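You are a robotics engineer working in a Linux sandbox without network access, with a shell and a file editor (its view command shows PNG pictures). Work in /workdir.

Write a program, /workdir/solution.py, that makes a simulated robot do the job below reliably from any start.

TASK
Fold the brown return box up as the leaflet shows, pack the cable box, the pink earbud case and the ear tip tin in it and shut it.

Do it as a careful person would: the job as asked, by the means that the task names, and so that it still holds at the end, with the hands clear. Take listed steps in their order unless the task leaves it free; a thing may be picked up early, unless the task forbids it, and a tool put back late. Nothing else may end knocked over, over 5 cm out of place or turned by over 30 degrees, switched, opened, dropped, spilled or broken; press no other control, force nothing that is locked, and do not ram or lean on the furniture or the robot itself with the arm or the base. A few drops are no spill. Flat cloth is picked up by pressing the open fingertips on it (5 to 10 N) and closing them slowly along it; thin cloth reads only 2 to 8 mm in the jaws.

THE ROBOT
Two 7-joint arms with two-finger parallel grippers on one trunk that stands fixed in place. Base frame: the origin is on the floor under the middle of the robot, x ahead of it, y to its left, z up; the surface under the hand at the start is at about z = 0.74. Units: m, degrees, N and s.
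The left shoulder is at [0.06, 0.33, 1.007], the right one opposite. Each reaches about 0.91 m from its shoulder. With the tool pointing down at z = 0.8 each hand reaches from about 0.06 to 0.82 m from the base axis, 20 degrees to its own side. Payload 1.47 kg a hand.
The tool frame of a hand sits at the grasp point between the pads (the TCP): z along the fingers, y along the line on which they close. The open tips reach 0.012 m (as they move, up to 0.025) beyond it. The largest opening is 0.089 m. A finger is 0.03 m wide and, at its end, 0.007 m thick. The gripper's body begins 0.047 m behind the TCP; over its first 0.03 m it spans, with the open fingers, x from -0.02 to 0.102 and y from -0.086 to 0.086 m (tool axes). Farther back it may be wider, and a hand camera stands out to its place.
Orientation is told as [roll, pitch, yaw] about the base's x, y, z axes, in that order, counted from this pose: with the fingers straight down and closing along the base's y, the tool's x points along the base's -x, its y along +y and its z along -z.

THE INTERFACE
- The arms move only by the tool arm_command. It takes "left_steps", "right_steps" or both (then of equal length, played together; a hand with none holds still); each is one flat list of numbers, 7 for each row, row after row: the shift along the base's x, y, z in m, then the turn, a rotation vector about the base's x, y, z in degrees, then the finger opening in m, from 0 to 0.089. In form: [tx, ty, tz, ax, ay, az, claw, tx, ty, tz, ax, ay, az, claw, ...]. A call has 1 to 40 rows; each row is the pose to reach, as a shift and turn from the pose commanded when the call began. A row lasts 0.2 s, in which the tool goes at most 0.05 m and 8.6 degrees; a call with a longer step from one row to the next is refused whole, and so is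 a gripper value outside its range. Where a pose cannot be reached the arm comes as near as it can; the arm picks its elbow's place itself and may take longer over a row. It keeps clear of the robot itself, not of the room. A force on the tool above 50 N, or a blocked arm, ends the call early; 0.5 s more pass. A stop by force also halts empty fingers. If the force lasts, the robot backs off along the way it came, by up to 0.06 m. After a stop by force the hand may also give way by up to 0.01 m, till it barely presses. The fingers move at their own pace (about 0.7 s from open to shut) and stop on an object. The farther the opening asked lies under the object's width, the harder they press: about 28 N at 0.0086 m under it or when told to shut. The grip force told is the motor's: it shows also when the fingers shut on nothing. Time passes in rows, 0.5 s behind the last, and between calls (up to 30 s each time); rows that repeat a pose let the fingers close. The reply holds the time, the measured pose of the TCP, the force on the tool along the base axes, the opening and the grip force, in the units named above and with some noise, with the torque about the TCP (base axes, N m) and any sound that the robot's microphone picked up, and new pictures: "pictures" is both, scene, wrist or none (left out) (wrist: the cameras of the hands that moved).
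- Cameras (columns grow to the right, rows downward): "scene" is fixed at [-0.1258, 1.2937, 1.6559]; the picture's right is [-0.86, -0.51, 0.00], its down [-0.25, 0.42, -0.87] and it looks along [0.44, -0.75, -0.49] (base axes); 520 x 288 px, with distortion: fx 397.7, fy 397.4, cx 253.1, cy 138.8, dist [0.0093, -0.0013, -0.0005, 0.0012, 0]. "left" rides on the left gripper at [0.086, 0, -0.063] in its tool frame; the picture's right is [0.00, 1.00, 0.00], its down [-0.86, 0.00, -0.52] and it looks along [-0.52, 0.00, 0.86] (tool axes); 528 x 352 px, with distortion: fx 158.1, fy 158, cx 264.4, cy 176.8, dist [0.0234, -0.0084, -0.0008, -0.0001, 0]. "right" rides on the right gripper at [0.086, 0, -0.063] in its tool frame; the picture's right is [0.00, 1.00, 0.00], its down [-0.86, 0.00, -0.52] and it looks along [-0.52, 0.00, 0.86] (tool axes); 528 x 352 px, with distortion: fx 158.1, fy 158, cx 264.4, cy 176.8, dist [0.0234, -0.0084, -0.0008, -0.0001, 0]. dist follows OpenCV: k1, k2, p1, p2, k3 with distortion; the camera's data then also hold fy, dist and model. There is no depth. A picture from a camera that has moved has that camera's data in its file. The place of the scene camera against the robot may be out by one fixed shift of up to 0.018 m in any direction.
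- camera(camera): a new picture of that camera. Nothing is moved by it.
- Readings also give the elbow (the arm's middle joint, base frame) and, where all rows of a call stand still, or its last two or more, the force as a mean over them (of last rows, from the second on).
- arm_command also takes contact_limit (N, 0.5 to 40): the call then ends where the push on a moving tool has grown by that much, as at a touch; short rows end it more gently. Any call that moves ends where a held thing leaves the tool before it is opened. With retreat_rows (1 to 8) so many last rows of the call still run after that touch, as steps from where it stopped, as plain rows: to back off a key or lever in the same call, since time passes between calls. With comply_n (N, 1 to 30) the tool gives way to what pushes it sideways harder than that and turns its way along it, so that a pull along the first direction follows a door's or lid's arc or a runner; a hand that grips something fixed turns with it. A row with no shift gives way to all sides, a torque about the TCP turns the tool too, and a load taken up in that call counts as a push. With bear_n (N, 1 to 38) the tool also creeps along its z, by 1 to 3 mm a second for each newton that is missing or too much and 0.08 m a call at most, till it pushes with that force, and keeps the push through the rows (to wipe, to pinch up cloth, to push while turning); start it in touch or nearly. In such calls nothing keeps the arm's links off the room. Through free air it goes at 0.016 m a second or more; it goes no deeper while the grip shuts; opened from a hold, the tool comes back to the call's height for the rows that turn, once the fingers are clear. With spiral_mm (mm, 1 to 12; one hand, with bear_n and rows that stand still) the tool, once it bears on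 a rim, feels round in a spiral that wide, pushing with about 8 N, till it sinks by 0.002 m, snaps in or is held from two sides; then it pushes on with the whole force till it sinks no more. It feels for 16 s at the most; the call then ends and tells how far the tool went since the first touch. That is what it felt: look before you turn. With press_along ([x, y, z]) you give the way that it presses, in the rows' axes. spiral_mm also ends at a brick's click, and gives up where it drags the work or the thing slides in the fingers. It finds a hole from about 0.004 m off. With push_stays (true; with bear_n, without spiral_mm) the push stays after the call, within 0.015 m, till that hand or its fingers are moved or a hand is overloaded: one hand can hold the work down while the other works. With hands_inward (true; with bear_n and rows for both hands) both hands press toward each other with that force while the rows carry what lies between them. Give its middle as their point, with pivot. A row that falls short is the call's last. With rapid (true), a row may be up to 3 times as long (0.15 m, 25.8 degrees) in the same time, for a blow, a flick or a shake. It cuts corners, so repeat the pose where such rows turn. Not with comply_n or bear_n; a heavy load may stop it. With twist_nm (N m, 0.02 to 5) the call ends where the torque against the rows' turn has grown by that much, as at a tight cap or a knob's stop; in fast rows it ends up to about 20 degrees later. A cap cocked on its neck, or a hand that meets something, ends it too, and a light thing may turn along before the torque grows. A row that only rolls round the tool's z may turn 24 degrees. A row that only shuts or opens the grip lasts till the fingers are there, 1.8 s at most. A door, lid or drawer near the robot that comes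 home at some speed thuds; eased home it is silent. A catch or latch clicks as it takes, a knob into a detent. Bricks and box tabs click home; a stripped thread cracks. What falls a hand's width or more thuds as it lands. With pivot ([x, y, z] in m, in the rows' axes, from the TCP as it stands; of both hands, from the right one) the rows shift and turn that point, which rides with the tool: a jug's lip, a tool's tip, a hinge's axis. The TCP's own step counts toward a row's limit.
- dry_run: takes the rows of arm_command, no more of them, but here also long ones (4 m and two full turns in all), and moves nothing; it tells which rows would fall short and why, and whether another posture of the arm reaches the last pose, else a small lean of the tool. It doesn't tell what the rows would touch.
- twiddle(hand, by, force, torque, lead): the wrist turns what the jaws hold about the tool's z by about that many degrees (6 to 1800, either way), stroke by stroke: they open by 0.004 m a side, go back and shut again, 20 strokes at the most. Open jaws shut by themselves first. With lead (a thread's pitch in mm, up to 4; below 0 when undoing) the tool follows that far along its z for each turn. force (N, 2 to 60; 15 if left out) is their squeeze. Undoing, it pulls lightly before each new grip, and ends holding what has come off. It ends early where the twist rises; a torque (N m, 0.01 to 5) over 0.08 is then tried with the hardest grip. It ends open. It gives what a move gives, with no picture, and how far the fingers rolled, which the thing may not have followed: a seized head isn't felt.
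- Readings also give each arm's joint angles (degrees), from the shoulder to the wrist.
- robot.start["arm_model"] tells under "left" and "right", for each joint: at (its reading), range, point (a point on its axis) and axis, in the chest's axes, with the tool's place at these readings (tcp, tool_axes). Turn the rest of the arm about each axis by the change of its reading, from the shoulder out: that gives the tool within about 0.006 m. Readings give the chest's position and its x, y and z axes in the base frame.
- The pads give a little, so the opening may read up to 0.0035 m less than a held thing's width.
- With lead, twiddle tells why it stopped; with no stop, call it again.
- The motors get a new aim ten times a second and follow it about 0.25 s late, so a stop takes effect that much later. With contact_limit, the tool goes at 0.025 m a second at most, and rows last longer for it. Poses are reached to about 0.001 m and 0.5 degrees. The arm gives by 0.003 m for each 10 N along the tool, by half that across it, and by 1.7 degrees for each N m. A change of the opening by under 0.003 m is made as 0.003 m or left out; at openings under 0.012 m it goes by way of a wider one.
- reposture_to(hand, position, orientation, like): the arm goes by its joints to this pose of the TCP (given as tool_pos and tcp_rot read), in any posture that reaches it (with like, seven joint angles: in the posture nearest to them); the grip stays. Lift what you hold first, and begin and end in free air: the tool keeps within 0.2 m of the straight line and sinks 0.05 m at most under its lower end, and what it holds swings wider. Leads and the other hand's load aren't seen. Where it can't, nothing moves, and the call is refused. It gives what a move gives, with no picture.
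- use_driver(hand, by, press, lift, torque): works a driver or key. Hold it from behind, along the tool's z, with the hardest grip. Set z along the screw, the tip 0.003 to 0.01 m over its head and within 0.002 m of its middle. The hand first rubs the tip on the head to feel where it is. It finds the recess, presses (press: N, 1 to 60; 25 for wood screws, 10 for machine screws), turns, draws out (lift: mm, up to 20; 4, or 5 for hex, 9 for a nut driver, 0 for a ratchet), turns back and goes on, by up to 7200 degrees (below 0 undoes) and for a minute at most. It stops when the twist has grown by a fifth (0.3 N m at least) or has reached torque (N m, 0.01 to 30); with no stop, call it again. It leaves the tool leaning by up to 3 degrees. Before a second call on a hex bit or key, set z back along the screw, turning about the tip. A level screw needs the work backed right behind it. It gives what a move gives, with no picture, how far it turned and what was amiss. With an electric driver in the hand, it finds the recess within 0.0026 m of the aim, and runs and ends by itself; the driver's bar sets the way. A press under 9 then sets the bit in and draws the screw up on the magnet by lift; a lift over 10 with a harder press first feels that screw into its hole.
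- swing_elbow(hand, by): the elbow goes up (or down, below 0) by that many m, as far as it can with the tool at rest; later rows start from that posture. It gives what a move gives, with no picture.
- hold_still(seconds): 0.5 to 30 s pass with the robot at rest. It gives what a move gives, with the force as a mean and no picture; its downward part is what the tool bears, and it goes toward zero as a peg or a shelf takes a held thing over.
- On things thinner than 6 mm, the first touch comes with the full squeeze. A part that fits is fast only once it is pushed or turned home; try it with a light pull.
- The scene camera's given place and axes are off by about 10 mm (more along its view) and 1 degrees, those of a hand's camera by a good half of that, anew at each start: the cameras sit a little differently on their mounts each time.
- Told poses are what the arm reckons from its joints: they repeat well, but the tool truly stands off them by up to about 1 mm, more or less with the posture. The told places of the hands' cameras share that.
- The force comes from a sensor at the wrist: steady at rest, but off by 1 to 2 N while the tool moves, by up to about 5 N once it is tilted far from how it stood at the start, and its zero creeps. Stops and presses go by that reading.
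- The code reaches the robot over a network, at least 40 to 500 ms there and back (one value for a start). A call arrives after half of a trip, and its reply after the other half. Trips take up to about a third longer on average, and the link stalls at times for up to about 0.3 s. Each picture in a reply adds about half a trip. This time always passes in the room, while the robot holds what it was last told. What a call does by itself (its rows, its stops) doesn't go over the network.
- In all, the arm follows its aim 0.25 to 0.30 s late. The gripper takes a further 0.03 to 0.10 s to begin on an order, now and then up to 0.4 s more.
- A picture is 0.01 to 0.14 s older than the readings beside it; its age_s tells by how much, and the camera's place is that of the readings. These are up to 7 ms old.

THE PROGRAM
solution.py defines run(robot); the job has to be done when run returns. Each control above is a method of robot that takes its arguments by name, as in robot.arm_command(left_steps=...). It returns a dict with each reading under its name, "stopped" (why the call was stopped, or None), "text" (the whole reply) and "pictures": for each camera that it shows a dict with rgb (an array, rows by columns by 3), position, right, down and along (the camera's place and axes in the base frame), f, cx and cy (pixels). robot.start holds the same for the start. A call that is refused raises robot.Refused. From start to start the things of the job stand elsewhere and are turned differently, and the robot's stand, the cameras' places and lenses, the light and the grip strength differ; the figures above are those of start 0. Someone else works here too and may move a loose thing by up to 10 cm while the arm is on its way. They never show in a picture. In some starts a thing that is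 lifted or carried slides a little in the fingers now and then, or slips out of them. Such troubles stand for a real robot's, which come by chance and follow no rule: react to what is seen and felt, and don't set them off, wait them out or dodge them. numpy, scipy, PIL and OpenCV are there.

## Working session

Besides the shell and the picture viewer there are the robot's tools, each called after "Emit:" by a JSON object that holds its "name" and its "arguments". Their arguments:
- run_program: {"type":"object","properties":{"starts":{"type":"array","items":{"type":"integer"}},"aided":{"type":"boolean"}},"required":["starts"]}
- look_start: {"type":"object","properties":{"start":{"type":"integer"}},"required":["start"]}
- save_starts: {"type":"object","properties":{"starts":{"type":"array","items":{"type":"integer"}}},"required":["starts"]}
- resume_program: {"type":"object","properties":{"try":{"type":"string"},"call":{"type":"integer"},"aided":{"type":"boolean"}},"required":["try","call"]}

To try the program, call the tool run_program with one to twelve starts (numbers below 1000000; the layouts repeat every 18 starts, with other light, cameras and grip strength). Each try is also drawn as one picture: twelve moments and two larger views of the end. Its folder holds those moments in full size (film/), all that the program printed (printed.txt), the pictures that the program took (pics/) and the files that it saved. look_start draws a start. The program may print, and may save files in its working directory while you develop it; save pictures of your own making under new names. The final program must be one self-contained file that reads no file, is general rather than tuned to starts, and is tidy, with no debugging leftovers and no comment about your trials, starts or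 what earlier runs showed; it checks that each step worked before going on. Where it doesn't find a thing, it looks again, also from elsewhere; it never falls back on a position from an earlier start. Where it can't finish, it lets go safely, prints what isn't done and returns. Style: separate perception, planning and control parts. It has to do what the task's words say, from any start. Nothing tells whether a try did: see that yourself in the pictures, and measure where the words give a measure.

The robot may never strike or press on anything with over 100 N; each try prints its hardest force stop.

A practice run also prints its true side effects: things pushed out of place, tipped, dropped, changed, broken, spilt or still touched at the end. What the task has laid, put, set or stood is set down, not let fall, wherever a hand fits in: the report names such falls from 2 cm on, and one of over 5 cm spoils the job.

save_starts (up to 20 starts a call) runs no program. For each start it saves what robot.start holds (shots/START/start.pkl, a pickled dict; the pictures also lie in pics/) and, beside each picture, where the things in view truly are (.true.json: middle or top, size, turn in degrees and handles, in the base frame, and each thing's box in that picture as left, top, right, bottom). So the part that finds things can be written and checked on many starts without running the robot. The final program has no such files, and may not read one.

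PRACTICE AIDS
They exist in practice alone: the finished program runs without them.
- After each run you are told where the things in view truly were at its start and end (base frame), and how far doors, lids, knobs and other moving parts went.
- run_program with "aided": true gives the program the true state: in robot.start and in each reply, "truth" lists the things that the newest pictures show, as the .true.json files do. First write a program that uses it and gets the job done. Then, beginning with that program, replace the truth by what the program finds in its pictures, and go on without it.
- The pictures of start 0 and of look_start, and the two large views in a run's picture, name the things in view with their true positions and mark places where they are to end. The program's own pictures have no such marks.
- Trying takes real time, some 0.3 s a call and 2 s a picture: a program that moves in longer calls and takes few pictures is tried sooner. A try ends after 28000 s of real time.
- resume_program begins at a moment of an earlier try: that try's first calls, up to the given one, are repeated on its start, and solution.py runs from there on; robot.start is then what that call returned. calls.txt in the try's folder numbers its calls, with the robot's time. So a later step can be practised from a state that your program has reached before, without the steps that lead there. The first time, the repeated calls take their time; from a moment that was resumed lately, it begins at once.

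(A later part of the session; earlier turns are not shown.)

Emit:
{"name": "run_program", "arguments": {"starts": [1020,1021,1022,1023,1024,1025,31022,31023,31024,31025,31026,31027], "aided": false}}

```text
start 1020: the program ran to its end; ended at 797 s after 343 calls; force stops 0; side effects: none; picture: runs/066_start1020/film.png
truly, at the start (base frame, m): brown return box middle [0.469, -0.068, 0.741], turned -62.0 degrees; cable box middle [0.553, -0.308, 0.749], turned -105.0 degrees; brown return box inside top [0.471, -0.067, 0.743], turned -62.0 degrees; pink earbud case middle [0.41, 0.196, 0.751], turned 74.0 degrees; ear tip tin middle [0.385, -0.311, 0.748], turned -47.0 degrees; brown return box left side middle [0.415, 0.035, 0.741], turned to 0.0 degrees (shut 90.0, open 0.0); brown return box left front ear middle [0.337, -0.006, 0.741], turned to -0.0 degrees (shut 90.0, open 0.0); brown return box left back ear middle [0.491, 0.076, 0.741], turned to 0.0 degrees (shut 90.0, open 0.0); brown return box right front ear middle [0.446, -0.212, 0.741], turned to -0.0 degrees (shut 90.0, open 0.0); brown return box left lid wing middle [0.571, 0.105, 0.741], turned to 0.0 degrees (shut 90.0, open 0.0); brown return box right side middle [0.524, -0.171, 0.741], turned to 0.0 degrees (shut 90.0, open 0.0); brown return box front wall middle [0.392, -0.108, 0.741], turned to -0.0 degrees (shut 90.0, open 0.0); brown return box back wall middle [0.546, -0.027, 0.741], turned to -0.0 degrees (shut 90.0, open 0.0); brown return box inner wall middle [0.343, -0.135, 0.741], turned to -0.0 degrees (shut 90.0, open 0.0); brown return box wall top middle [0.367, -0.122, 0.741], turned to -0.0 degrees (shut 90.0, open 0.0); green lead middle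 [0.419, 0.334, 0.742]
truly, at the end (base frame, m): brown return box inside top [0.503, 0.025, 0.743], turned -178.0 degrees; green lead middle [0.419, 0.334, 0.742]; green narrow plug middle [0.529, 0.308, 0.744], turned -90.0 degrees; green wide plug middle [0.53, 0.36, 0.744], turned -90.0 degrees; blue lead middle [0.42, 0.452, 0.742]; blue narrow plug middle [0.529, 0.426, 0.744], turned -90.0 degrees; blue wide plug middle [0.53, 0.478, 0.744], turned -90.0 degrees; brown return box wall top middle [0.501, 0.085, 0.792], turned to 84.2 degrees (shut 90.0, open 0.0); brown return box front wall middle [0.501, 0.088, 0.767], turned to 89.5 degrees (shut 90.0, open 0.0); brown return box back wall middle [0.505, -0.036, 0.767], turned to 87.5 degrees (shut 90.0, open 0.0); brown return box inner wall middle [0.501, 0.081, 0.768], turned to 95.0 degrees (shut 90.0, open 0.0); repaired phone middle [0.701, 0.302, 0.783], turned -90.0 degrees; repaired phone middle [0.701, 0.386, 0.783], turned -90.0 degrees; brown return box lid middle [0.503, 0.019, 0.792], turned to 92.1 degrees (shut 90.0, open 0.0); brown return box right side middle [0.412, 0.023, 0.767], turned to 91.3 degrees (shut 90.0, open 0.0); brown return box left lid wing middle [0.589, 0.025, 0.774], turned to 93.9 degrees (shut 90.0, open 0.0)
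truly, parts that move: brown return box left side turns from 90 (shut) to 0 (open) degrees: 0 at the start, 0 to 159.2 on the way, 91.4 at the end; brown return box left front ear turns from 90 (shut) to 0 (open) degrees: -0 at the start, -73.3 to 158.1 on the way, 89.6 at the end; brown return box left back ear turns from 90 (shut) to 0 (open) degrees: 0 at the start, -73.3 to 161 on the way, 89.5 at the end; brown return box right front ear turns from 90 (shut) to 0 (open) degrees: -0 at the start, -69.6 to 159.1 on the way, 89.6 at the end; brown return box left lid wing turns from 90 (shut) to 0 (open) degrees: 0 at the start, 0 to 162.6 on the way, 93.9 at the end; brown return box right side turns from 90 (shut) to 0 (open) degrees: 0 at the start, 0 to 158.1 on the way, 91.3 at the end; brown return box front wall turns from 90 (shut) to 0 (open) degrees: -0 at the start, -0 to 90.5 on the way, 89.5 at the end; brown return box back wall turns from 90 (shut) to 0 (open) degrees: -0 at the start, -1.4 to 90.5 on the way, 87.5 at the end

start 1021: the program ran to its end; ended at 854 s after 374 calls; force stops 0; side effects: none; picture: runs/066_start1021/film.png
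truly, at the start (base frame, m): brown return box middle [0.435, -0.039, 0.741], turned -115.0 degrees; cable box middle [0.46, -0.249, 0.749], turned -28.0 degrees; brown return box inside top [0.437, -0.039, 0.743], turned -115.0 degrees; pink earbud case middle [0.323, 0.188, 0.751], turned -126.0 degrees; ear tip tin middle [0.376, -0.232, 0.748], turned 103.0 degrees; brown return box left front ear middle [0.404, 0.104, 0.741], turned to -0.0 degrees (shut 90.0, open 0.0); brown return box front wall middle [0.356, -0.002, 0.741], turned to -0.0 degrees (shut 90.0, open 0.0); brown return box wall top middle [0.33, 0.009, 0.741], turned to -0.0 degrees (shut 90.0, open 0.0); brown return box inner wall middle [0.305, 0.021, 0.741], turned to -0.0 degrees (shut 90.0, open 0.0); brown return box left side middle [0.484, 0.068, 0.741], turned to 0.0 degrees (shut 90.0, open 0.0); brown return box right back ear middle [0.465, -0.18, 0.741], turned to 0.0 degrees (shut 90.0, open 0.0); brown return box right side middle [0.387, -0.145, 0.741], turned to 0.0 degrees (shut 90.0, open 0.0); brown return box left back ear middle [0.562, 0.031, 0.741], turned to 0.0 degrees (shut 90.0, open 0.0); brown return box back wall middle [0.514, -0.075, 0.741], turned to -0.0 degrees (shut 90.0, open 0.0); brown return box right front ear middle [0.307, -0.108, 0.741], turned to -0.0 degrees (shut 90.0, open 0.0); brown return box right lid wing middle [0.547, -0.206, 0.741], turned to 0.0 degrees (shut 90.0, open 0.0)
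truly, at the end (base frame, m): brown return box middle [0.502, 0.022, 0.741], turned -180.0 degrees; brown return box inside top [0.502, 0.021, 0.743], turned -180.0 degrees; green narrow plug middle [0.479, 0.358, 0.744], turned -90.0 degrees; green lead middle [0.369, 0.384, 0.742]; green wide plug middle [0.48, 0.41, 0.744], turned -90.0 degrees; blue narrow plug middle [0.479, 0.476, 0.744], turned -90.0 degrees; repaired phone middle [0.651, 0.352, 0.783], turned -90.0 degrees; blue lead middle [0.37, 0.502, 0.742]; brown return box wall top middle [0.502, 0.081, 0.792], turned to 85.3 degrees (shut 90.0, open 0.0); brown return box front wall middle [0.502, 0.084, 0.767], turned to 89.4 degrees (shut 90.0, open 0.0); brown return box back wall middle [0.502, -0.04, 0.767], turned to 87.4 degrees (shut 90.0, open 0.0); blue wide plug middle [0.48, 0.528, 0.744], turned -90.0 degrees; repaired phone middle [0.651, 0.436, 0.783], turned -90.0 degrees; brown return box inner wall middle [0.502, 0.077, 0.767], turned to 93.9 degrees (shut 90.0, open 0.0); brown return box lid flap middle [0.502, 0.073, 0.772], turned to 87.8 degrees (shut 90.0, open 0.0); brown return box lid middle [0.502, 0.015, 0.792], turned to 91.8 degrees (shut 90.0, open 0.0)
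truly, parts that move: brown return box left front ear turns from 90 (shut) to 0 (open) degrees: -0 at the start, -71.5 to 160.3 on the way, 89.6 at the end; brown return box front wall turns from 90 (shut) to 0 (open) degrees: -0 at the start, -0.1 to 90.5 on the way, 89.4 at the end; brown return box wall top turns from 90 (shut) to 0 (open) degrees: -0 at the start, -0 to 98.7 on the way, 85.3 at the end; brown return box inner wall turns from 90 (shut) to 0 (open) degrees: -0 at the start, -0 to 109.1 on the way, 93.9 at the end; brown return box left side turns from 90 (shut) to 0 (open) degrees: 0 at the start, 0 to 158.7 on the way, 91.3 at the end; brown return box right back ear turns from 90 (shut) to 0 (open) degrees: 0 at the start, -74.2 to 162.4 on the way, 89.7 at the end; brown return box right side turns from 90 (shut) to 0 (open) degrees: 0 at the start, 0 to 159.5 on the way, 91.4 at the end; brown return box left back ear turns from 90 (shut) to 0 (open) degrees: 0 at the start, -71.4 to 159.7 on the way, 89.6 at the end
pack the cable box: stopped in row 11 (right hand): the held thing left the tool; the commanded pose is now the measured one

start 1022: the program ran to its end; ended at 810 s after 355 calls; force stops 0; side effects: none; picture: runs/066_start1022/film.png
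truly, at the start (base frame, m): brown return box middle [0.361, -0.012, 0.741], turned -52.0 degrees; cable box middle [0.497, -0.204, 0.749], turned -103.0 degrees; brown return box inside top [0.362, -0.011, 0.743], turned -52.0 degrees; pink earbud case middle [0.339, 0.248, 0.751], turned -150.0 degrees; ear tip tin middle [0.262, -0.23, 0.748], turned 157.0 degrees; brown return box lid middle [0.494, 0.091, 0.741], turned to -0.0 degrees (shut 90.0, open 0.0); brown return box back wall middle [0.43, 0.041, 0.741], turned to -0.0 degrees (shut 90.0, open 0.0); brown return box left lid wing middle [0.432, 0.176, 0.741], turned to 0.0 degrees (shut 90.0, open 0.0); brown return box left back ear middle [0.358, 0.133, 0.741], turned to 0.0 degrees (shut 90.0, open 0.0); brown return box lid flap middle [0.555, 0.138, 0.741], turned to 0.0 degrees (shut 90.0, open 0.0); brown return box right lid wing middle [0.561, 0.009, 0.741], turned to 0.0 degrees (shut 90.0, open 0.0); brown return box left side middle [0.29, 0.08, 0.741], turned to -0.0 degrees (shut 90.0, open 0.0); brown return box right back ear middle [0.5, -0.052, 0.741], turned to 0.0 degrees (shut 90.0, open 0.0); brown return box right side middle [0.432, -0.104, 0.741], turned to 0.0 degrees (shut 90.0, open 0.0); brown return box front wall middle [0.292, -0.065, 0.741], turned to -0.0 degrees (shut 90.0, open 0.0); brown return box left front ear middle [0.221, 0.027, 0.741], turned to -0.0 degrees (shut 90.0, open 0.0)
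truly, at the end (base frame, m): brown return box middle [0.472, 0.024, 0.741], turned -180.0 degrees; brown return box inside top [0.472, 0.022, 0.743], turned -180.0 degrees; green narrow plug middle [0.429, 0.358, 0.744], turned -90.0 degrees; green wide plug middle [0.43, 0.41, 0.744], turned -90.0 degrees; repaired phone middle [0.601, 0.352, 0.783], turned -90.0 degrees; green lead middle [0.319, 0.384, 0.742]; blue narrow plug middle [0.429, 0.476, 0.744], turned -90.0 degrees; repaired phone middle [0.601, 0.436, 0.783], turned -90.0 degrees; brown return box wall top middle [0.472, 0.082, 0.792], turned to 84.4 degrees (shut 90.0, open 0.0); brown return box front wall middle [0.472, 0.086, 0.767], turned to 89.5 degrees (shut 90.0, open 0.0); brown return box back wall middle [0.472, -0.039, 0.767], turned to 87.5 degrees (shut 90.0, open 0.0); blue wide plug middle [0.43, 0.528, 0.744], turned -90.0 degrees; brown return box inner wall middle [0.472, 0.078, 0.768], turned to 94.7 degrees (shut 90.0, open 0.0); blue lead middle [0.32, 0.502, 0.742]; repaired phone middle [0.601, 0.52, 0.783], turned -90.0 degrees; brown return box lid middle [0.472, 0.017, 0.792], turned to 92.5 degrees (shut 90.0, open 0.0)
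truly, parts that move: brown return box lid turns from 90 (shut) to 0 (open) degrees: -0 at the start, -0.4 to 92.5 on the way, 92.5 at the end; brown return box back wall turns from 90 (shut) to 0 (open) degrees: -0 at the start, -1.5 to 90.5 on the way, 87.5 at the end; brown return box left lid wing turns from 90 (shut) to 0 (open) degrees: 0 at the start, 0 to 162.5 on the way, 94.2 at the end; brown return box left back ear turns from 90 (shut) to 0 (open) degrees: 0 at the start, -69.6 to 159.8 on the way, 89.5 at the end; brown return box lid flap turns from 90 (shut) to 0 (open) degrees: 0 at the start, 0 to 105.5 on the way, 87.2 at the end; brown return box right lid wing turns from 90 (shut) to 0 (open) degrees: 0 at the start, 0 to 163 on the way, 94.6 at the end; brown return box left side turns from 90 (shut) to 0 (open) degrees: -0 at the start, -0 to 158.1 on the way, 91.3 at the end; brown return box right back ear turns from 90 (shut) to 0 (open) degrees: 0 at the start, -72.6 to 161.8 on the way, 89.5 at the end

start 1023: the program ran to its end; ended at 823 s after 347 calls; force stops 0; side effects: none; picture: runs/066_start1023/film.png
truly, at the start (base frame, m): brown return box middle [0.457, 0.022, 0.741], turned -82.0 degrees; cable box middle [0.579, -0.162, 0.749], turned 64.0 degrees; brown return box inside top [0.459, 0.022, 0.743], turned -82.0 degrees; pink earbud case middle [0.434, 0.263, 0.751], turned 13.0 degrees; ear tip tin middle [0.469, -0.174, 0.748], turned 39.0 degrees; brown return box right side middle [0.473, -0.094, 0.741], turned to -0.0 degrees (shut 90.0, open 0.0); brown return box right front ear middle [0.386, -0.105, 0.741], turned to -0.0 degrees (shut 90.0, open 0.0); brown return box right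 back ear middle [0.558, -0.082, 0.741], turned to 0.0 degrees (shut 90.0, open 0.0); brown return box front wall middle [0.371, 0.01, 0.741], turned to -0.0 degrees (shut 90.0, open 0.0); brown return box left side middle [0.442, 0.137, 0.741], turned to 0.0 degrees (shut 90.0, open 0.0); brown return box wall top middle [0.343, 0.007, 0.741], turned to -0.0 degrees (shut 90.0, open 0.0); brown return box left back ear middle [0.527, 0.149, 0.741], turned to 0.0 degrees (shut 90.0, open 0.0); brown return box inner wall middle [0.316, 0.003, 0.741], turned to -0.0 degrees (shut 90.0, open 0.0); brown return box left front ear middle [0.355, 0.126, 0.741], turned to -0.0 degrees (shut 90.0, open 0.0); brown return box back wall middle [0.543, 0.033, 0.741], turned to -0.0 degrees (shut 90.0, open 0.0); brown return box right lid wing middle [0.641, -0.06, 0.741], turned to 0.0 degrees (shut 90.0, open 0.0)
truly, at the end (base frame, m): brown return box inside top [0.511, 0.022, 0.743], turned -180.0 degrees; green lead middle [0.469, 0.484, 0.742]; green narrow plug middle [0.579, 0.458, 0.744], turned -90.0 degrees; brown return box wall top middle [0.511, 0.082, 0.792], turned to 84.2 degrees (shut 90.0, open 0.0); brown return box front wall middle [0.511, 0.086, 0.767], turned to 89.5 degrees (shut 90.0, open 0.0); brown return box back wall middle [0.512, -0.039, 0.767], turned to 87.5 degrees (shut 90.0, open 0.0); brown return box inner wall middle [0.511, 0.078, 0.768], turned to 94.9 degrees (shut 90.0, open 0.0); brown return box lid flap middle [0.511, 0.074, 0.77], turned to 86.8 degrees (shut 90.0, open 0.0); brown return box lid middle [0.511, 0.017, 0.791], turned to 92.8 degrees (shut 90.0, open 0.0); brown return box right side middle [0.42, 0.023,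 0.767], turned to 91.4 degrees (shut 90.0, open 0.0); duster middle [0.583, -0.516, 0.761], its own corners [[0.541, -0.433, 0.751], [0.58, -0.485, 0.741], [0.683, -0.572, 0.754], [0.547, -0.442, 0.762]], 21% lying open; blue lead middle [0.47, 0.602, 0.742]; brown return box left lid wing middle [0.597, 0.02, 0.773], turned to 94.5 degrees (shut 90.0, open 0.0); brown return box left side middle [0.602, 0.024, 0.767], turned to 91.3 degrees (shut 90.0, open 0.0); repaired phone middle [0.751, 0.452, 0.783], turned -90.0 degrees; repaired phone middle [0.751, 0.536, 0.783], turned -90.0 degrees
truly, parts that move: brown return box right side turns from 90 (shut) to 0 (open) degrees: -0 at the start, -0 to 158.7 on the way, 91.4 at the end; brown return box right front ear turns from 90 (shut) to 0 (open) degrees: -0 at the start, -71.7 to 160.6 on the way, 89.6 at the end; brown return box right back ear turns from 90 (shut) to 0 (open) degrees: 0 at the start, -71.7 to 160.3 on the way, 89.5 at the end; brown return box front wall turns from 90 (shut) to 0 (open) degrees: -0 at the start, -0.1 to 90.6 on the way, 89.5 at the end; brown return box left side turns from 90 (shut) to 0 (open) degrees: 0 at the start, 0 to 159.2 on the way, 91.3 at the end; brown return box wall top turns from 90 (shut) to 0 (open) degrees: -0 at the start, -0 to 98.6 on the way, 84.2 at the end; brown return box left back ear turns from 90 (shut) to 0 (open) degrees: 0 at the start, -73.1 to 159.7 on the way, 89.5 at the end; brown return box inner wall turns from 90 (shut) to 0 (open) degrees: -0 at the start, -0 to 109.7 on the way, 94.9 at the end

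start 1024: the program ran to its end; ended at 852 s after 337 calls; force stops 0; side effects: none; picture: runs/066_start1024/film.png
truly, at the start (base frame, m): brown return box middle [0.573, -0.145, 0.741], turned -76.0 degrees; cable box middle [0.732, -0.306, 0.749], turned 100.0 degrees; brown return box inside top [0.575, -0.144, 0.743], turned -76.0 degrees; pink earbud case middle [0.641, 0.113, 0.751], turned 5.0 degrees; ear tip tin middle [0.4, -0.34, 0.748], turned 43.0 degrees; brown return box left side middle [0.545, -0.031, 0.741], turned to 0.0 degrees (shut 90.0, open 0.0); brown return box left back ear middle [0.629, -0.011, 0.741], turned to 0.0 degrees (shut 90.0, open 0.0); brown return box left front ear middle [0.46, -0.053, 0.741], turned to -0.0 degrees (shut 90.0, open 0.0); brown return box left lid wing middle [0.714, -0.001, 0.741], turned to 0.0 degrees (shut 90.0, open 0.0); brown return box back wall middle [0.657, -0.123, 0.741], turned to -0.0 degrees (shut 90.0, open 0.0); brown return box front wall middle [0.489, -0.166, 0.741], turned to -0.0 degrees (shut 90.0, open 0.0); brown return box wall top middle [0.462, -0.173, 0.741], turned to -0.0 degrees (shut 90.0, open 0.0); brown return box lid middle [0.736, -0.104, 0.741], turned to -0.0 degrees (shut 90.0, open 0.0); brown return box inner wall middle [0.435, -0.179, 0.741], turned to -0.0 degrees (shut 90.0, open 0.0); brown return box right front ear middle [0.517, -0.279, 0.741], turned to -0.0 degrees (shut 90.0, open 0.0); brown return box right side middle [0.602, -0.258, 0.741], turned to 0.0 degrees (shut 90.0, open 0.0)
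truly, at the end (base frame, m): brown return box middle [0.511, 0.016, 0.741], turned 179.0 degrees; brown return box inside top [0.511, 0.014, 0.743], turned 179.0 degrees; green lead middle [0.47, 0.334, 0.742]; green narrow plug middle [0.579, 0.308, 0.744], turned -90.0 degrees; blue lead middle [0.47, 0.452, 0.742]; green wide plug middle [0.58, 0.36, 0.744], turned -90.0 degrees; blue narrow plug middle [0.579, 0.426, 0.744], turned -90.0 degrees; brown return box wall top middle [0.512, 0.075, 0.792], turned to 83.3 degrees (shut 90.0, open 0.0); brown return box back wall middle [0.51, -0.047, 0.767], turned to 87.5 degrees (shut 90.0, open 0.0); brown return box front wall middle [0.512, 0.078, 0.767], turned to 89.5 degrees (shut 90.0, open 0.0); blue wide plug middle [0.58, 0.478, 0.744], turned -90.0 degrees; brown return box inner wall middle [0.512, 0.071, 0.768], turned to 95.8 degrees (shut 90.0, open 0.0); brown return box lid flap middle [0.512, 0.066, 0.771], turned to 87.3 degrees (shut 90.0, open 0.0); brown return box lid middle [0.511, 0.009, 0.792], turned to 92.4 degrees (shut 90.0, open 0.0); brown return box right side middle [0.42, 0.017, 0.767], turned to 91.3 degrees (shut 90.0, open 0.0); repaired phone middle [0.751, 0.302, 0.783], turned -90.0 degrees
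truly, parts that move: brown return box left side turns from 90 (shut) to 0 (open) degrees: 0 at the start, 0 to 158.5 on the way, 91.4 at the end; brown return box left back ear turns from 90 (shut) to 0 (open) degrees: 0 at the start, -70.8 to 160.4 on the way, 89.5 at the end; brown return box left front ear turns from 90 (shut) to 0 (open) degrees: -0 at the start, -70.9 to 160.6 on the way, 89.6 at the end; brown return box left lid wing turns from 90 (shut) to 0 (open) degrees: 0 at the start, 0 to 161.6 on the way, 94.4 at the end; brown return box back wall turns from 90 (shut) to 0 (open) degrees: -0 at the start, -0.4 to 90.5 on the way, 87.5 at the end; brown return box front wall turns from 90 (shut) to 0 (open) degrees: -0 at the start, -0.1 to 90.6 on the way, 89.5 at the end; brown return box wall top turns from 90 (shut) to 0 (open) degrees: -0 at the start, -0 to 98.4 on the way, 83.3 at the end; brown return box lid turns from 90 (shut) to 0 (open) degrees: -0 at the start, -0.1 to 92.4 on the way, 92.4 at the end

start 1025: the program ran to its end; ended at 888 s after 373 calls; force stops 0; side effects: none; picture: runs/066_start1025/film.png
truly, at the start (base frame, m): brown return box middle [0.382, -0.115, 0.741], turned -89.0 degrees; cable box middle [0.632, -0.36, 0.749], turned 6.0 degrees; brown return box inside top [0.384, -0.115, 0.743], turned -89.0 degrees; pink earbud case middle [0.373, 0.125, 0.751], turned 87.0 degrees; ear tip tin middle [0.505, -0.321, 0.748], turned 172.0 degrees; brown return box left back ear middle [0.465, 0.004, 0.741], turned to 0.0 degrees (shut 90.0, open 0.0); brown return box left lid wing middle [0.55, -0.005, 0.741], turned to 0.0 degrees (shut 90.0, open 0.0); brown return box left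 side middle [0.379, 0.002, 0.741], turned to 0.0 degrees (shut 90.0, open 0.0); brown return box back wall middle [0.469, -0.113, 0.741], turned to -0.0 degrees (shut 90.0, open 0.0); brown return box lid middle [0.55, -0.111, 0.741], turned to -0.0 degrees (shut 90.0, open 0.0); brown return box right back ear middle [0.471, -0.229, 0.741], turned to 0.0 degrees (shut 90.0, open 0.0); brown return box right side middle [0.385, -0.232, 0.741], turned to 0.0 degrees (shut 90.0, open 0.0); brown return box lid flap middle [0.627, -0.109, 0.741], turned to -0.0 degrees (shut 90.0, open 0.0); brown return box right lid wing middle [0.556, -0.216, 0.741], turned to 0.0 degrees (shut 90.0, open 0.0); brown return box left front ear middle [0.292, -0.001, 0.741], turned to -0.0 degrees (shut 90.0, open 0.0); repaired phone middle [0.651, 0.252, 0.783], turned -90.0 degrees
truly, at the end (base frame, m): brown return box inside top [0.498, 0.006, 0.743], turned -180.0 degrees; green wide plug middle [0.48, 0.31, 0.744], turned -90.0 degrees; green narrow plug middle [0.479, 0.258, 0.744], turned -90.0 degrees; green lead middle [0.37, 0.284, 0.742]; blue narrow plug middle [0.479, 0.376, 0.744], turned -90.0 degrees; blue lead middle [0.37, 0.402, 0.742]; blue wide plug middle [0.48, 0.428, 0.744], turned -90.0 degrees; repaired phone middle [0.651, 0.336, 0.783], turned -90.0 degrees; repaired phone middle [0.651, 0.252, 0.783], turned -90.0 degrees; brown return box wall top middle [0.498, 0.067, 0.792], turned to 84.3 degrees (shut 90.0, open 0.0); brown return box back wall middle [0.499, -0.055, 0.767], turned to 87.5 degrees (shut 90.0, open 0.0); brown return box front wall middle [0.498, 0.07, 0.767], turned to 89.5 degrees (shut 90.0, open 0.0); repaired phone middle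 [0.651, 0.42, 0.783], turned -90.0 degrees; brown return box inner wall middle [0.498, 0.063, 0.768], turned to 94.8 degrees (shut 90.0, open 0.0); brown return box lid flap middle [0.498, 0.058, 0.77], turned to 86.6 degrees (shut 90.0, open 0.0); brown return box lid middle [0.498, 0.001, 0.791], turned to 93.1 degrees (shut 90.0, open 0.0)
truly, parts that move: brown return box left back ear turns from 90 (shut) to 0 (open) degrees: 0 at the start, -72.1 to 159.6 on the way, 89.5 at the end; brown return box left lid wing turns from 90 (shut) to 0 (open) degrees: 0 at the start, 0 to 162.2 on the way, 94.5 at the end; brown return box left side turns from 90 (shut) to 0 (open) degrees: 0 at the start, 0 to 158.9 on the way, 91.3 at the end; brown return box back wall turns from 90 (shut) to 0 (open) degrees: -0 at the start, -0.9 to 90.5 on the way, 87.5 at the end; brown return box lid turns from 90 (shut) to 0 (open) degrees: -0 at the start, -0.4 to 93.1 on the way, 93.1 at the end; brown return box right back ear turns from 90 (shut) to 0 (open) degrees: 0 at the start, -74.1 to 162.5 on the way, 89.5 at the end; brown return box right side turns from 90 (shut) to 0 (open) degrees: 0 at the start, 0 to 159.5 on the way, 91.4 at the end; brown return box lid flap turns from 90 (shut) to 0 (open) degrees: -0 at the start, -0 to 104.9 on the way, 86.6 at the end
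pack the cable box: stopped in row 30 (right hand): the held thing left the tool; the commanded pose is now the measured one

start 31022: the program ran to its end; ended at 895 s after 364 calls; force stops 0; side effects: none; picture: runs/066_start31022/film.png
truly, at the start (base frame, m): brown return box middle [0.431, -0.007, 0.741], turned -63.0 degrees; cable box middle [0.549, -0.223, 0.749], turned 19.0 degrees; brown return box inside top [0.433, -0.006, 0.743], turned -63.0 degrees; pink earbud case middle [0.457, 0.219, 0.751], turned -46.0 degrees; ear tip tin middle [0.652, -0.107, 0.748], turned -77.0 degrees; brown return box right front ear middle [0.407, -0.151, 0.741], turned to -0.0 degrees (shut 90.0, open 0.0); brown return box right side middle [0.485, -0.111, 0.741], turned to -0.0 degrees (shut 90.0, open 0.0); brown return box left back ear middle [0.455, 0.136, 0.741], turned to 0.0 degrees (shut 90.0, open 0.0); brown return box left side middle [0.378, 0.097, 0.741], turned to 0.0 degrees (shut 90.0, open 0.0); brown return box front wall middle [0.354, -0.047, 0.741], turned to -0.0 degrees (shut 90.0, open 0.0); brown return box left lid wing middle [0.535, 0.165, 0.741], turned to 0.0 degrees (shut 90.0, open 0.0); brown return box wall top middle [0.329, -0.06, 0.741], turned to -0.0 degrees (shut 90.0, open 0.0); brown return box inner wall middle [0.304, -0.072, 0.741], turned to -0.0 degrees (shut 90.0, open 0.0); brown return box right back ear middle [0.561, -0.071, 0.741], turned to 0.0 degrees (shut 90.0, open 0.0); brown return box back wall middle [0.508, 0.033, 0.741], turned to -0.0 degrees (shut 90.0, open 0.0); brown return box lid middle [0.581, 0.07, 0.741], turned to -0.0 degrees (shut 90.0, open 0.0)
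truly, at the end (base frame, m): brown return box inside top [0.503, 0.022, 0.743], turned 179.0 degrees; green lead middle [0.419, 0.434, 0.742]; green narrow plug middle [0.529, 0.408, 0.744], turned -90.0 degrees; green wide plug middle [0.53, 0.46, 0.744], turned -90.0 degrees; brown return box wall top middle [0.504, 0.083, 0.792], turned to 84.0 degrees (shut 90.0, open 0.0); brown return box front wall middle [0.504, 0.086, 0.767], turned to 89.5 degrees (shut 90.0, open 0.0); brown return box back wall middle [0.502, -0.039, 0.767], turned to 87.4 degrees (shut 90.0, open 0.0); brown return box inner wall middle [0.503, 0.079, 0.768], turned to 95.1 degrees (shut 90.0, open 0.0); brown return box lid flap middle [0.503, 0.074, 0.773], turned to 88.0 degrees (shut 90.0, open 0.0); blue lead middle [0.42, 0.552, 0.742]; repaired phone middle [0.701, 0.402, 0.783], turned -90.0 degrees; brown return box lid middle [0.503, 0.017, 0.793], turned to 91.5 degrees (shut 90.0, open 0.0); brown return box right side middle [0.412, 0.025, 0.767], turned to 91.4 degrees (shut 90.0, open 0.0); repaired phone middle [0.701, 0.486, 0.783], turned -90.0 degrees; duster middle [0.533, -0.566, 0.761], its own corners [[0.491, -0.483, 0.751], [0.53, -0.535, 0.741], [0.633, -0.622, 0.754], [0.497, -0.492, 0.762]], 21% lying open; brown return box left lid wing middle [0.588, 0.019, 0.774], turned to 95.6 degrees (shut 90.0, open 0.0)
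truly, parts that move: brown return box right front ear turns from 90 (shut) to 0 (open) degrees: -0 at the start, -73.5 to 158.9 on the way, 89.6 at the end; brown return box right side turns from 90 (shut) to 0 (open) degrees: -0 at the start, -0 to 159.3 on the way, 91.4 at the end; brown return box left back ear turns from 90 (shut) to 0 (open) degrees: 0 at the start, -73.8 to 159.6 on the way, 89.5 at the end; brown return box left side turns from 90 (shut) to 0 (open) degrees: 0 at the start, 0 to 159.4 on the way, 91.4 at the end; brown return box front wall turns from 90 (shut) to 0 (open) degrees: -0 at the start, -0.1 to 90.5 on the way, 89.5 at the end; brown return box left lid wing turns from 90 (shut) to 0 (open) degrees: 0 at the start, 0 to 163.2 on the way, 95.6 at the end; brown return box wall top turns from 90 (shut) to 0 (open) degrees: -0 at the start, -0 to 98.5 on the way, 84 at the end; brown return box inner wall turns from 90 (shut) to 0 (open) degrees: -0 at the start, -0 to 108.5 on the way, 95.1 at the end

start 31023: the program ran to its end; ended at 843 s after 351 calls; force stops 0; side effects: none; picture: runs/066_start31023/film.png
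truly, at the start (base frame, m): brown return box middle [0.499, -0.136, 0.741], turned -64.0 degrees; cable box middle [0.651, -0.302, 0.749], turned -105.0 degrees; brown return box inside top [0.501, -0.135, 0.743], turned -64.0 degrees; pink earbud case middle [0.451, 0.182, 0.751], turned 70.0 degrees; ear tip tin middle [0.422, -0.342, 0.748], turned 170.0 degrees; brown return box left back ear middle [0.525, 0.007, 0.741], turned to 0.0 degrees (shut 90.0, open 0.0); brown return box left side middle [0.448, -0.031, 0.741], turned to -0.0 degrees (shut 90.0, open 0.0); brown return box right front ear middle [0.472, -0.279, 0.741], turned to -0.0 degrees (shut 90.0, open 0.0); brown return box left lid wing middle [0.606, 0.034, 0.741], turned to 0.0 degrees (shut 90.0, open 0.0); brown return box back wall middle [0.577, -0.098, 0.741], turned to -0.0 degrees (shut 90.0, open 0.0); brown return box left front ear middle [0.369, -0.07, 0.741], turned to -0.0 degrees (shut 90.0, open 0.0); brown return box lid middle [0.65, -0.062, 0.741], turned to -0.0 degrees (shut 90.0, open 0.0); brown return box right side middle [0.55, -0.241, 0.741], turned to 0.0 degrees (shut 90.0, open 0.0); brown return box front wall middle [0.421, -0.174, 0.741], turned to -0.0 degrees (shut 90.0, open 0.0); brown return box inner wall middle [0.371, -0.199, 0.741], turned to -0.0 degrees (shut 90.0, open 0.0); brown return box wall top middle [0.396, -0.187, 0.741], turned to -0.0 degrees (shut 90.0, open 0.0)
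truly, at the end (base frame, m): brown return box inside top [0.51, 0.009, 0.743], turned 179.0 degrees; green lead middle [0.469, 0.284, 0.742]; blue lead middle [0.47, 0.402, 0.742]; green wide plug middle [0.58, 0.31, 0.744], turned -90.0 degrees; green narrow plug middle [0.579, 0.258, 0.744], turned -90.0 degrees; blue narrow plug middle [0.579, 0.376, 0.744], turned -90.0 degrees; blue wide plug middle [0.58, 0.428, 0.744], turned -90.0 degrees; brown return box wall top middle [0.51, 0.069, 0.792], turned to 83.8 degrees (shut 90.0, open 0.0); brown return box back wall middle [0.509, -0.052, 0.767], turned to 87.5 degrees (shut 90.0, open 0.0); brown return box front wall middle [0.51, 0.072, 0.767], turned to 89.5 degrees (shut 90.0, open 0.0); brown return box inner wall middle [0.51, 0.065, 0.768], turned to 95.4 degrees (shut 90.0, open 0.0); brown return box lid flap middle [0.51, 0.061, 0.771], turned to 87.3 degrees (shut 90.0, open 0.0); brown return box lid middle [0.509, 0.003, 0.792], turned to 92.3 degrees (shut 90.0, open 0.0); brown return box right side middle [0.419, 0.012, 0.767], turned to 91.4 degrees (shut 90.0, open 0.0); repaired phone middle [0.751, 0.336, 0.783], turned -90.0 degrees; repaired phone middle [0.751, 0.252, 0.783], turned -90.0 degrees
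truly, parts that move: brown return box left back ear turns from 90 (shut) to 0 (open) degrees: 0 at the start, -71.1 to 159.6 on the way, 89.5 at the end; brown return box left side turns from 90 (shut) to 0 (open) degrees: -0 at the start, -0 to 158.6 on the way, 91.4 at the end; brown return box right front ear turns from 90 (shut) to 0 (open) degrees: -0 at the start, -71.4 to 159.3 on the way, 89.6 at the end; brown return box left lid wing turns from 90 (shut) to 0 (open) degrees: 0 at the start, 0 to 162.8 on the way, 94.7 at the end; brown return box back wall turns from 90 (shut) to 0 (open) degrees: -0 at the start, -1.4 to 90.5 on the way, 87.5 at the end; brown return box left front ear turns from 90 (shut) to 0 (open) degrees: -0 at the start, -71.1 to 158.6 on the way, 89.6 at the end; brown return box lid turns from 90 (shut) to 0 (open) degrees: -0 at the start, -0.2 to 92.3 on the way, 92.3 at the end; brown return box right side turns from 90 (shut) to 0 (open) degrees: 0 at the start, 0 to 158.7 on the way, 91.4 at the end

start 31024: the program ran to its end; ended at 847 s after 371 calls; force stops 0; side effects: none; picture: runs/066_start31024/film.png
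truly, at the start (base frame, m): brown return box middle [0.487, 0.007, 0.741], turned -72.0 degrees; cable box middle [0.381, -0.27, 0.749], turned 175.0 degrees; brown return box inside top [0.489, 0.007, 0.743], turned -72.0 degrees; pink earbud case middle [0.428, 0.248, 0.751], turned -151.0 degrees; ear tip tin middle [0.67, -0.169, 0.748], turned -50.0 degrees; brown return box left side middle [0.451, 0.118, 0.741], turned to 0.0 degrees (shut 90.0, open 0.0); brown return box left front ear middle [0.368, 0.091, 0.741], turned to -0.0 degrees (shut 90.0, open 0.0); brown return box left back ear middle [0.533, 0.144, 0.741], turned to 0.0 degrees (shut 90.0, open 0.0); brown return box right front ear middle [0.44, -0.131, 0.741], turned to -0.0 degrees (shut 90.0, open 0.0); brown return box right side middle [0.523, -0.104, 0.741], turned to 0.0 degrees (shut 90.0, open 0.0); brown return box wall top middle [0.378, -0.029, 0.741], turned to -0.0 degrees (shut 90.0, open 0.0); brown return box front wall middle [0.405, -0.02, 0.741], turned to -0.0 degrees (shut 90.0, open 0.0); brown return box inner wall middle [0.351, -0.037, 0.741], turned to -0.0 degrees (shut 90.0, open 0.0); brown return box left lid wing middle [0.618, 0.16, 0.741], turned to 0.0 degrees (shut 90.0, open 0.0); brown return box back wall middle [0.57, 0.034, 0.741], turned to -0.0 degrees (shut 90.0, open 0.0); green narrow plug middle [0.529, 0.358, 0.744], turned -90.0 degrees
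truly, at the end (base frame, m): brown return box middle [0.503, 0.029, 0.741], turned 180.0 degrees; brown return box inside top [0.503, 0.028, 0.743], turned 180.0 degrees; green lead middle [0.419, 0.384, 0.742]; green narrow plug middle [0.529, 0.358, 0.744], turned -90.0 degrees; green wide plug middle [0.53, 0.41, 0.744], turned -90.0 degrees; blue lead middle [0.42, 0.502, 0.742]; blue narrow plug middle [0.529, 0.476, 0.744], turned -90.0 degrees; brown return box wall top middle [0.503, 0.088, 0.792], turned to 84.0 degrees (shut 90.0, open 0.0); brown return box front wall middle [0.503, 0.091, 0.767], turned to 89.5 degrees (shut 90.0, open 0.0); brown return box back wall middle [0.503, -0.033, 0.767], turned to 87.5 degrees (shut 90.0, open 0.0); brown return box inner wall middle [0.503, 0.084, 0.768], turned to 95.2 degrees (shut 90.0, open 0.0); blue wide plug middle [0.53, 0.528, 0.744], turned -90.0 degrees; repaired phone middle [0.701, 0.352, 0.783], turned -90.0 degrees; brown return box lid middle [0.503, 0.022, 0.792], turned to 92.1 degrees (shut 90.0, open 0.0); repaired phone middle [0.701, 0.436, 0.783], turned -90.0 degrees; brown return box right side middle [0.412, 0.029, 0.767], turned to 91.4 degrees (shut 90.0, open 0.0)
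truly, parts that move: brown return box left side turns from 90 (shut) to 0 (open) degrees: 0 at the start, 0 to 159.1 on the way, 91.4 at the end; brown return box left front ear turns from 90 (shut) to 0 (open) degrees: -0 at the start, -72.8 to 159.4 on the way, 89.6 at the end; brown return box left back ear turns from 90 (shut) to 0 (open) degrees: 0 at the start, -72.8 to 159.8 on the way, 89.5 at the end; brown return box right front ear turns from 90 (shut) to 0 (open) degrees: -0 at the start, -72.2 to 158.1 on the way, 89.6 at the end; brown return box right side turns from 90 (shut) to 0 (open) degrees: 0 at the start, 0 to 158.9 on the way, 91.4 at the end; brown return box wall top turns from 90 (shut) to 0 (open) degrees: -0 at the start, -0 to 98.9 on the way, 84 at the end; brown return box front wall turns from 90 (shut) to 0 (open) degrees: -0 at the start, -0.1 to 90.5 on the way, 89.5 at the end; brown return box inner wall turns from 90 (shut) to 0 (open) degrees: -0 at the start, -0 to 109.3 on the way, 95.2 at the end
pack the earbud case: stopped in row 8 (left hand): the held thing left the tool; the commanded pose is now the measured one

start 31025: the program ran to its end; ended at 827 s after 358 calls; force stops 0; side effects: none; picture: runs/066_start31025/film.png
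truly, at the start (base frame, m): brown return box middle [0.384, -0.099, 0.741], turned -98.0 degrees; cable box middle [0.27, -0.309, 0.749], turned -34.0 degrees; brown return box inside top [0.386, -0.099, 0.743], turned -98.0 degrees; pink earbud case middle [0.278, 0.164, 0.751], turned 30.0 degrees; ear tip tin middle [0.354, -0.307, 0.748], turned 15.0 degrees; brown return box right back ear middle [0.453, -0.226, 0.741], turned to 0.0 degrees (shut 90.0, open 0.0); brown return box right side middle [0.368, -0.214, 0.741], turned to 0.0 degrees (shut 90.0, open 0.0); brown return box right lid wing middle [0.539, -0.227, 0.741], turned to 0.0 degrees (shut 90.0, open 0.0); brown return box right front ear middle [0.281, -0.201, 0.741], turned to -0.0 degrees (shut 90.0, open 0.0); brown return box left side middle [0.401, 0.017, 0.741], turned to 0.0 degrees (shut 90.0, open 0.0); brown return box left front ear middle [0.314, 0.029, 0.741], turned to -0.0 degrees (shut 90.0, open 0.0); brown return box left back ear middle [0.486, 0.004, 0.741], turned to 0.0 degrees (shut 90.0, open 0.0); brown return box back wall middle [0.47, -0.111, 0.741], turned to -0.0 degrees (shut 90.0, open 0.0); brown return box front wall middle [0.298, -0.086, 0.741], turned to -0.0 degrees (shut 90.0, open 0.0); brown return box wall top middle [0.27, -0.082, 0.741], turned to -0.0 degrees (shut 90.0, open 0.0); brown return box lid middle [0.551, -0.123, 0.741], turned to -0.0 degrees (shut 90.0, open 0.0)
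truly, at the end (base frame, m): brown return box inside top [0.473, -0.005, 0.743], turned 178.0 degrees; green wide plug middle [0.43, 0.31, 0.744], turned -90.0 degrees; green narrow plug middle [0.429, 0.258, 0.744], turned -90.0 degrees; blue narrow plug middle [0.429, 0.376, 0.744], turned -90.0 degrees; green lead middle [0.319, 0.284, 0.742]; repaired phone middle [0.601, 0.252, 0.783], turned -90.0 degrees; repaired phone middle [0.601, 0.336, 0.783], turned -90.0 degrees; blue wide plug middle [0.43, 0.428, 0.744], turned -90.0 degrees; blue lead middle [0.32, 0.402, 0.742]; repaired phone middle [0.601, 0.42, 0.783], turned -90.0 degrees; brown return box wall top middle [0.475, 0.055, 0.792], turned to 85.6 degrees (shut 90.0, open 0.0); brown return box back wall middle [0.471, -0.066, 0.767], turned to 87.5 degrees (shut 90.0, open 0.0); brown return box front wall middle [0.475, 0.059, 0.767], turned to 89.4 degrees (shut 90.0, open 0.0); brown return box inner wall middle [0.475, 0.052, 0.767], turned to 93.5 degrees (shut 90.0, open 0.0); brown return box lid middle [0.473, -0.01, 0.791], turned to 92.9 degrees (shut 90.0, open 0.0); brown return box right side middle [0.382, 0.0, 0.767], turned to 91.4 degrees (shut 90.0, open 0.0)
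truly, parts that move: brown return box right back ear turns from 90 (shut) to 0 (open) degrees: 0 at the start, -73.8 to 163.6 on the way, 89.5 at the end; brown return box right side turns from 90 (shut) to 0 (open) degrees: 0 at the start, 0 to 159.4 on the way, 91.4 at the end; brown return box right lid wing turns from 90 (shut) to 0 (open) degrees: 0 at the start, 0 to 162.8 on the way, 94.4 at the end; brown return box right front ear turns from 90 (shut) to 0 (open) degrees: -0 at the start, -73.8 to 158.3 on the way, 89.6 at the end; brown return box left side turns from 90 (shut) to 0 (open) degrees: 0 at the start, 0 to 158.4 on the way, 91.4 at the end; brown return box left front ear turns from 90 (shut) to 0 (open) degrees: -0 at the start, -70.5 to 158.9 on the way, 89.6 at the end; brown return box left back ear turns from 90 (shut) to 0 (open) degrees: 0 at the start, -70.5 to 158.1 on the way, 89.5 at the end; brown return box back wall turns from 90 (shut) to 0 (open) degrees: -0 at the start, -1.1 to 90.6 on the way, 87.5 at the end
pack the earbud case: the jaws missed the earbud case

start 31026: the program ran to its end; ended at 1012 s after 405 calls; force stops 0; side effects: none; picture: runs/066_start31026/film.png
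truly, at the start (base frame, m): brown return box middle [0.469, -0.068, 0.741], turned -62.0 degrees; cable box middle [0.553, -0.308, 0.749], turned -105.0 degrees; brown return box inside top [0.471, -0.067, 0.743], turned -62.0 degrees; pink earbud case middle [0.41, 0.196, 0.751], turned 74.0 degrees; ear tip tin middle [0.385, -0.311, 0.748], turned -47.0 degrees; brown return box left back ear middle [0.491, 0.076, 0.741], turned to 0.0 degrees (shut 90.0, open 0.0); brown return box right front ear middle [0.446, -0.212, 0.741], turned to -0.0 degrees (shut 90.0, open 0.0); brown return box left side middle [0.415, 0.035, 0.741], turned to 0.0 degrees (shut 90.0, open 0.0); brown return box left lid wing middle [0.571, 0.105, 0.741], turned to 0.0 degrees (shut 90.0, open 0.0); brown return box right side middle [0.524, -0.171, 0.741], turned to 0.0 degrees (shut 90.0, open 0.0); brown return box back wall middle [0.546, -0.027, 0.741], turned to -0.0 degrees (shut 90.0, open 0.0); brown return box left front ear middle [0.337, -0.006, 0.741], turned to -0.0 degrees (shut 90.0, open 0.0); brown return box lid middle [0.618, 0.011, 0.741], turned to -0.0 degrees (shut 90.0, open 0.0); brown return box inner wall middle [0.343, -0.135, 0.741], turned to -0.0 degrees (shut 90.0, open 0.0); brown return box wall top middle [0.367, -0.122, 0.741], turned to -0.0 degrees (shut 90.0, open 0.0); brown return box front wall middle [0.392, -0.108, 0.741], turned to -0.0 degrees (shut 90.0, open 0.0)
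truly, at the end (base frame, m): brown return box middle [0.5, 0.025, 0.741], turned 179.0 degrees; cable box middle [0.602, 0.019, 0.76], turned -91.0 degrees; brown return box inside top [0.5, 0.023, 0.743], turned 179.0 degrees; ear tip tin middle [0.385, -0.311, 0.748], turned -47.0 degrees; brown return box lid flap middle [0.498, -0.16, 0.864], turned to 61.1 degrees (shut 90.0, open 0.0); brown return box right lid wing middle [0.414, -0.109, 0.825], turned to 96.1 degrees (shut 90.0, open 0.0); green lead middle [0.419, 0.334, 0.742]; brown return box lid middle [0.499, -0.12, 0.809], turned to -0.2 degrees (shut 90.0, open 0.0); green narrow plug middle [0.529, 0.308, 0.744], turned -90.0 degrees; green wide plug middle [0.53, 0.36, 0.744], turned -90.0 degrees; blue lead middle [0.42, 0.452, 0.742]; blue narrow plug middle [0.529, 0.426, 0.744], turned -90.0 degrees; brown return box left lid wing middle [0.584, -0.111, 0.825], turned to 95.6 degrees (shut 90.0, open 0.0); brown return box back wall middle [0.499, -0.056, 0.757], turned to 39.0 degrees (shut 90.0, open 0.0); brown return box wall top middle [0.501, 0.083, 0.792], turned to 83.4 degrees (shut 90.0, open 0.0); brown return box right back ear middle [0.437, -0.032, 0.766], turned to 91.8 degrees (shut 90.0, open 0.0)
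truly, parts that move: brown return box left back ear turns from 90 (shut) to 0 (open) degrees: 0 at the start, -72.8 to 158.9 on the way, 90.5 at the end; brown return box right front ear turns from 90 (shut) to 0 (open) degrees: -0 at the start, -69.6 to 158.7 on the way, 89.6 at the end; brown return box left side turns from 90 (shut) to 0 (open) degrees: 0 at the start, 0 to 159.1 on the way, 91.4 at the end; brown return box left lid wing turns from 90 (shut) to 0 (open) degrees: 0 at the start, 0 to 163.1 on the way, 95.6 at the end; brown return box right side turns from 90 (shut) to 0 (open) degrees: 0 at the start, 0 to 158.1 on the way, 91.4 at the end; brown return box back wall turns from 90 (shut) to 0 (open) degrees: -0 at the start, -1.3 to 90 on the way, 39 at the end; brown return box left front ear turns from 90 (shut) to 0 (open) degrees: -0 at the start, -72.9 to 159 on the way, 89.6 at the end; brown return box lid turns from 90 (shut) to 0 (open) degrees: -0 at the start, -0.2 to 1.1 on the way, -0.2 at the end
pack the cable box: stopped in row 31 (right hand): the held thing left the tool; the commanded pose is now the measured one
pack the cable box: the cable box is not where it was
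pack the cable box: the cable box is not where it was
pack the cable box: the cable box is not where it was
pack the cable box: the cable box is not where it was
pack the cable box: the cable box is not where it was
Not done: pack the cable box; pack the earbud case; pack the ear tip tin; shut the lid

start 31027: the program ran to its end; ended at 226 s after 125 calls; force stops 0; side effects: none; picture: runs/066_start31027/film.png
truly, at the start (base frame, m): brown return box middle [0.435, -0.039, 0.741], turned -115.0 degrees; cable box middle [0.46, -0.249, 0.749], turned -28.0 degrees; brown return box inside top [0.437, -0.039, 0.743], turned -115.0 degrees; pink earbud case middle [0.323, 0.188, 0.751], turned -126.0 degrees; ear tip tin middle [0.376, -0.232, 0.748], turned 103.0 degrees; brown return box left front ear middle [0.404, 0.104, 0.741], turned to -0.0 degrees (shut 90.0, open 0.0); brown return box front wall middle [0.356, -0.002, 0.741], turned to -0.0 degrees (shut 90.0, open 0.0); brown return box wall top middle [0.33, 0.009, 0.741], turned to -0.0 degrees (shut 90.0, open 0.0); brown return box inner wall middle [0.305, 0.021, 0.741], turned to -0.0 degrees (shut 90.0, open 0.0); brown return box left side middle [0.484, 0.068, 0.741], turned to 0.0 degrees (shut 90.0, open 0.0); brown return box right back ear middle [0.465, -0.18, 0.741], turned to 0.0 degrees (shut 90.0, open 0.0); brown return box right side middle [0.387, -0.145, 0.741], turned to 0.0 degrees (shut 90.0, open 0.0); brown return box left back ear middle [0.562, 0.031, 0.741], turned to 0.0 degrees (shut 90.0, open 0.0); brown return box back wall middle [0.514, -0.075, 0.741], turned to -0.0 degrees (shut 90.0, open 0.0); brown return box right front ear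 middle [0.307, -0.108, 0.741], turned to -0.0 degrees (shut 90.0, open 0.0); brown return box right lid wing middle [0.547, -0.206, 0.741], turned to 0.0 degrees (shut 90.0, open 0.0)
truly, at the end (base frame, m): brown return box middle [0.435, -0.039, 0.741], turned -115.0 degrees; cable box middle [0.459, -0.427, 0.749], turned -29.0 degrees; brown return box inside top [0.437, -0.039, 0.743], turned -115.0 degrees; pink earbud case middle [0.32, 0.231, 0.751], turned -126.0 degrees; ear tip tin middle [0.317, -0.228, 0.748], turned 103.0 degrees; green narrow plug middle [0.479, 0.358, 0.744], turned -90.0 degrees; green lead middle [0.369, 0.384, 0.742]; brown return box right back ear middle [0.465, -0.18, 0.741], turned to 0.0 degrees (shut 90.0, open 0.0); brown return box left front ear middle [0.404, 0.104, 0.741], turned to -0.0 degrees (shut 90.0, open 0.0); green wide plug middle [0.48, 0.41, 0.744], turned -90.0 degrees; brown return box right lid wing middle [0.547, -0.206, 0.741], turned to 0.0 degrees (shut 90.0, open 0.0); brown return box right side middle [0.387, -0.145, 0.741], turned to 0.0 degrees (shut 90.0, open 0.0); brown return box left side middle [0.484, 0.068, 0.741], turned to 0.0 degrees (shut 90.0, open 0.0); repaired phone middle [0.651, 0.352, 0.783], turned -90.0 degrees; blue narrow plug middle [0.479, 0.476, 0.744], turned -90.0 degrees; brown return box right front ear middle [0.307, -0.108, 0.741], turned to -0.0 degrees (shut 90.0, open 0.0)
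truly, parts that move: brown return box left front ear turns from 90 (shut) to 0 (open) degrees: -0 at the start, -0 to -0 on the way, -0 at the end; brown return box front wall turns from 90 (shut) to 0 (open) degrees: -0 at the start, -0 to -0 on the way, -0 at the end; brown return box wall top turns from 90 (shut) to 0 (open) degrees: -0 at the start, -0 to -0 on the way, -0 at the end; brown return box inner wall turns from 90 (shut) to 0 (open) degrees: -0 at the start, -0 to -0 on the way, -0 at the end; brown return box left side turns from 90 (shut) to 0 (open) degrees: 0 at the start, 0 to 0 on the way, 0 at the end; brown return box right back ear turns from 90 (shut) to 0 (open) degrees: 0 at the start, 0 to 0 on the way, 0 at the end; brown return box right side turns from 90 (shut) to 0 (open) degrees: 0 at the start, 0 to 0 on the way, 0 at the end; brown return box left back ear turns from 90 (shut) to 0 (open) degrees: 0 at the start, 0 to 0 on the way, 0 at the end
raise the right side: the box does not look as it should
raise the right side: the box does not look as it should
raise the right side: the box does not look as it should
raise the right side: the box does not look as it should
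raise the right side: the box does not look as it should
raise the right side: the box does not look as it should
Not done: raise the right side; raise the left side; lay the box crosswise; fold the back ears in; fold the front ears in; raise the front wall; lock the inner wall; crease the back wall; fold the left wing; fold the right wing; fold the flap; raise the back wall; pack the cable box; pack the earbud case; pack the ear tip tin; shut the lid
```

```bash
cd /workdir; ls runs/066_start31027/pics/*.png | xargs -n1 basename | tr '\n' ' '; echo; ls runs/066_start31026/pics/*.png | xargs -n1 basename | tail -42 | tr '\n' ' '; cat > dev/mont.py <<'E'
"mont.py run cols name... -> v/f.png"
import sys,cv2,numpy as np
run,c=sys.argv[1],int(sys.argv[2]); T=[]
for f in sys.argv[3:]:
    im=cv2.imread(f'{run}/pics/{f}.png'); cv2.putText(im,f,(3,14),0,0.5,(0,255,255),1); T.append(im)
while len(T)%c: T.append(np.zeros_like(T[0]))
cv2.imwrite('v/f.png',np.vstack([np.hstack(T[i:i+c]) for i in range(0,len(T),c)]))
E
```

```text
000_left.png 000_right.png 000_scene.png 008_left.png 009_right.png 011_left.png 012_right.png 017_left.png 033_right.png 050_right.png 052_right.png 072_right.png 079_left.png 080_right.png 088_right.png 095_left.png 096_right.png 104_right.png 111_left.png 112_right.png 119_right.png 126_left.png 127_right.png 134_right.png 141_left.png 142_right.png 149_right.png 
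363_left.png 364_right.png 366_left.png 367_right.png 372_left.png 374_left.png 380_left.png 381_right.png 384_left.png 385_right.png 387_left.png 388_right.png 390_left.png 391_right.png 393_left.png 394_right.png 399_left.png 401_left.png 408_left.png 409_right.png 411_left.png 412_right.png 414_left.png 415_right.png 417_left.png 418_right.png 420_left.png 421_right.png 426_left.png 428_left.png 435_left.png 436_right.png 438_left.png 439_right.png 441_left.png 442_right.png 444_left.png 445_right.png 447_left.png 448_right.png 454_left.png 456_left.png 
```

```bash
cd /workdir && python3 dev/mont.py runs/066_start31027 3 009_right 012_right 017_left 052_right 072_right 080_right
```

```text
(no output)
```

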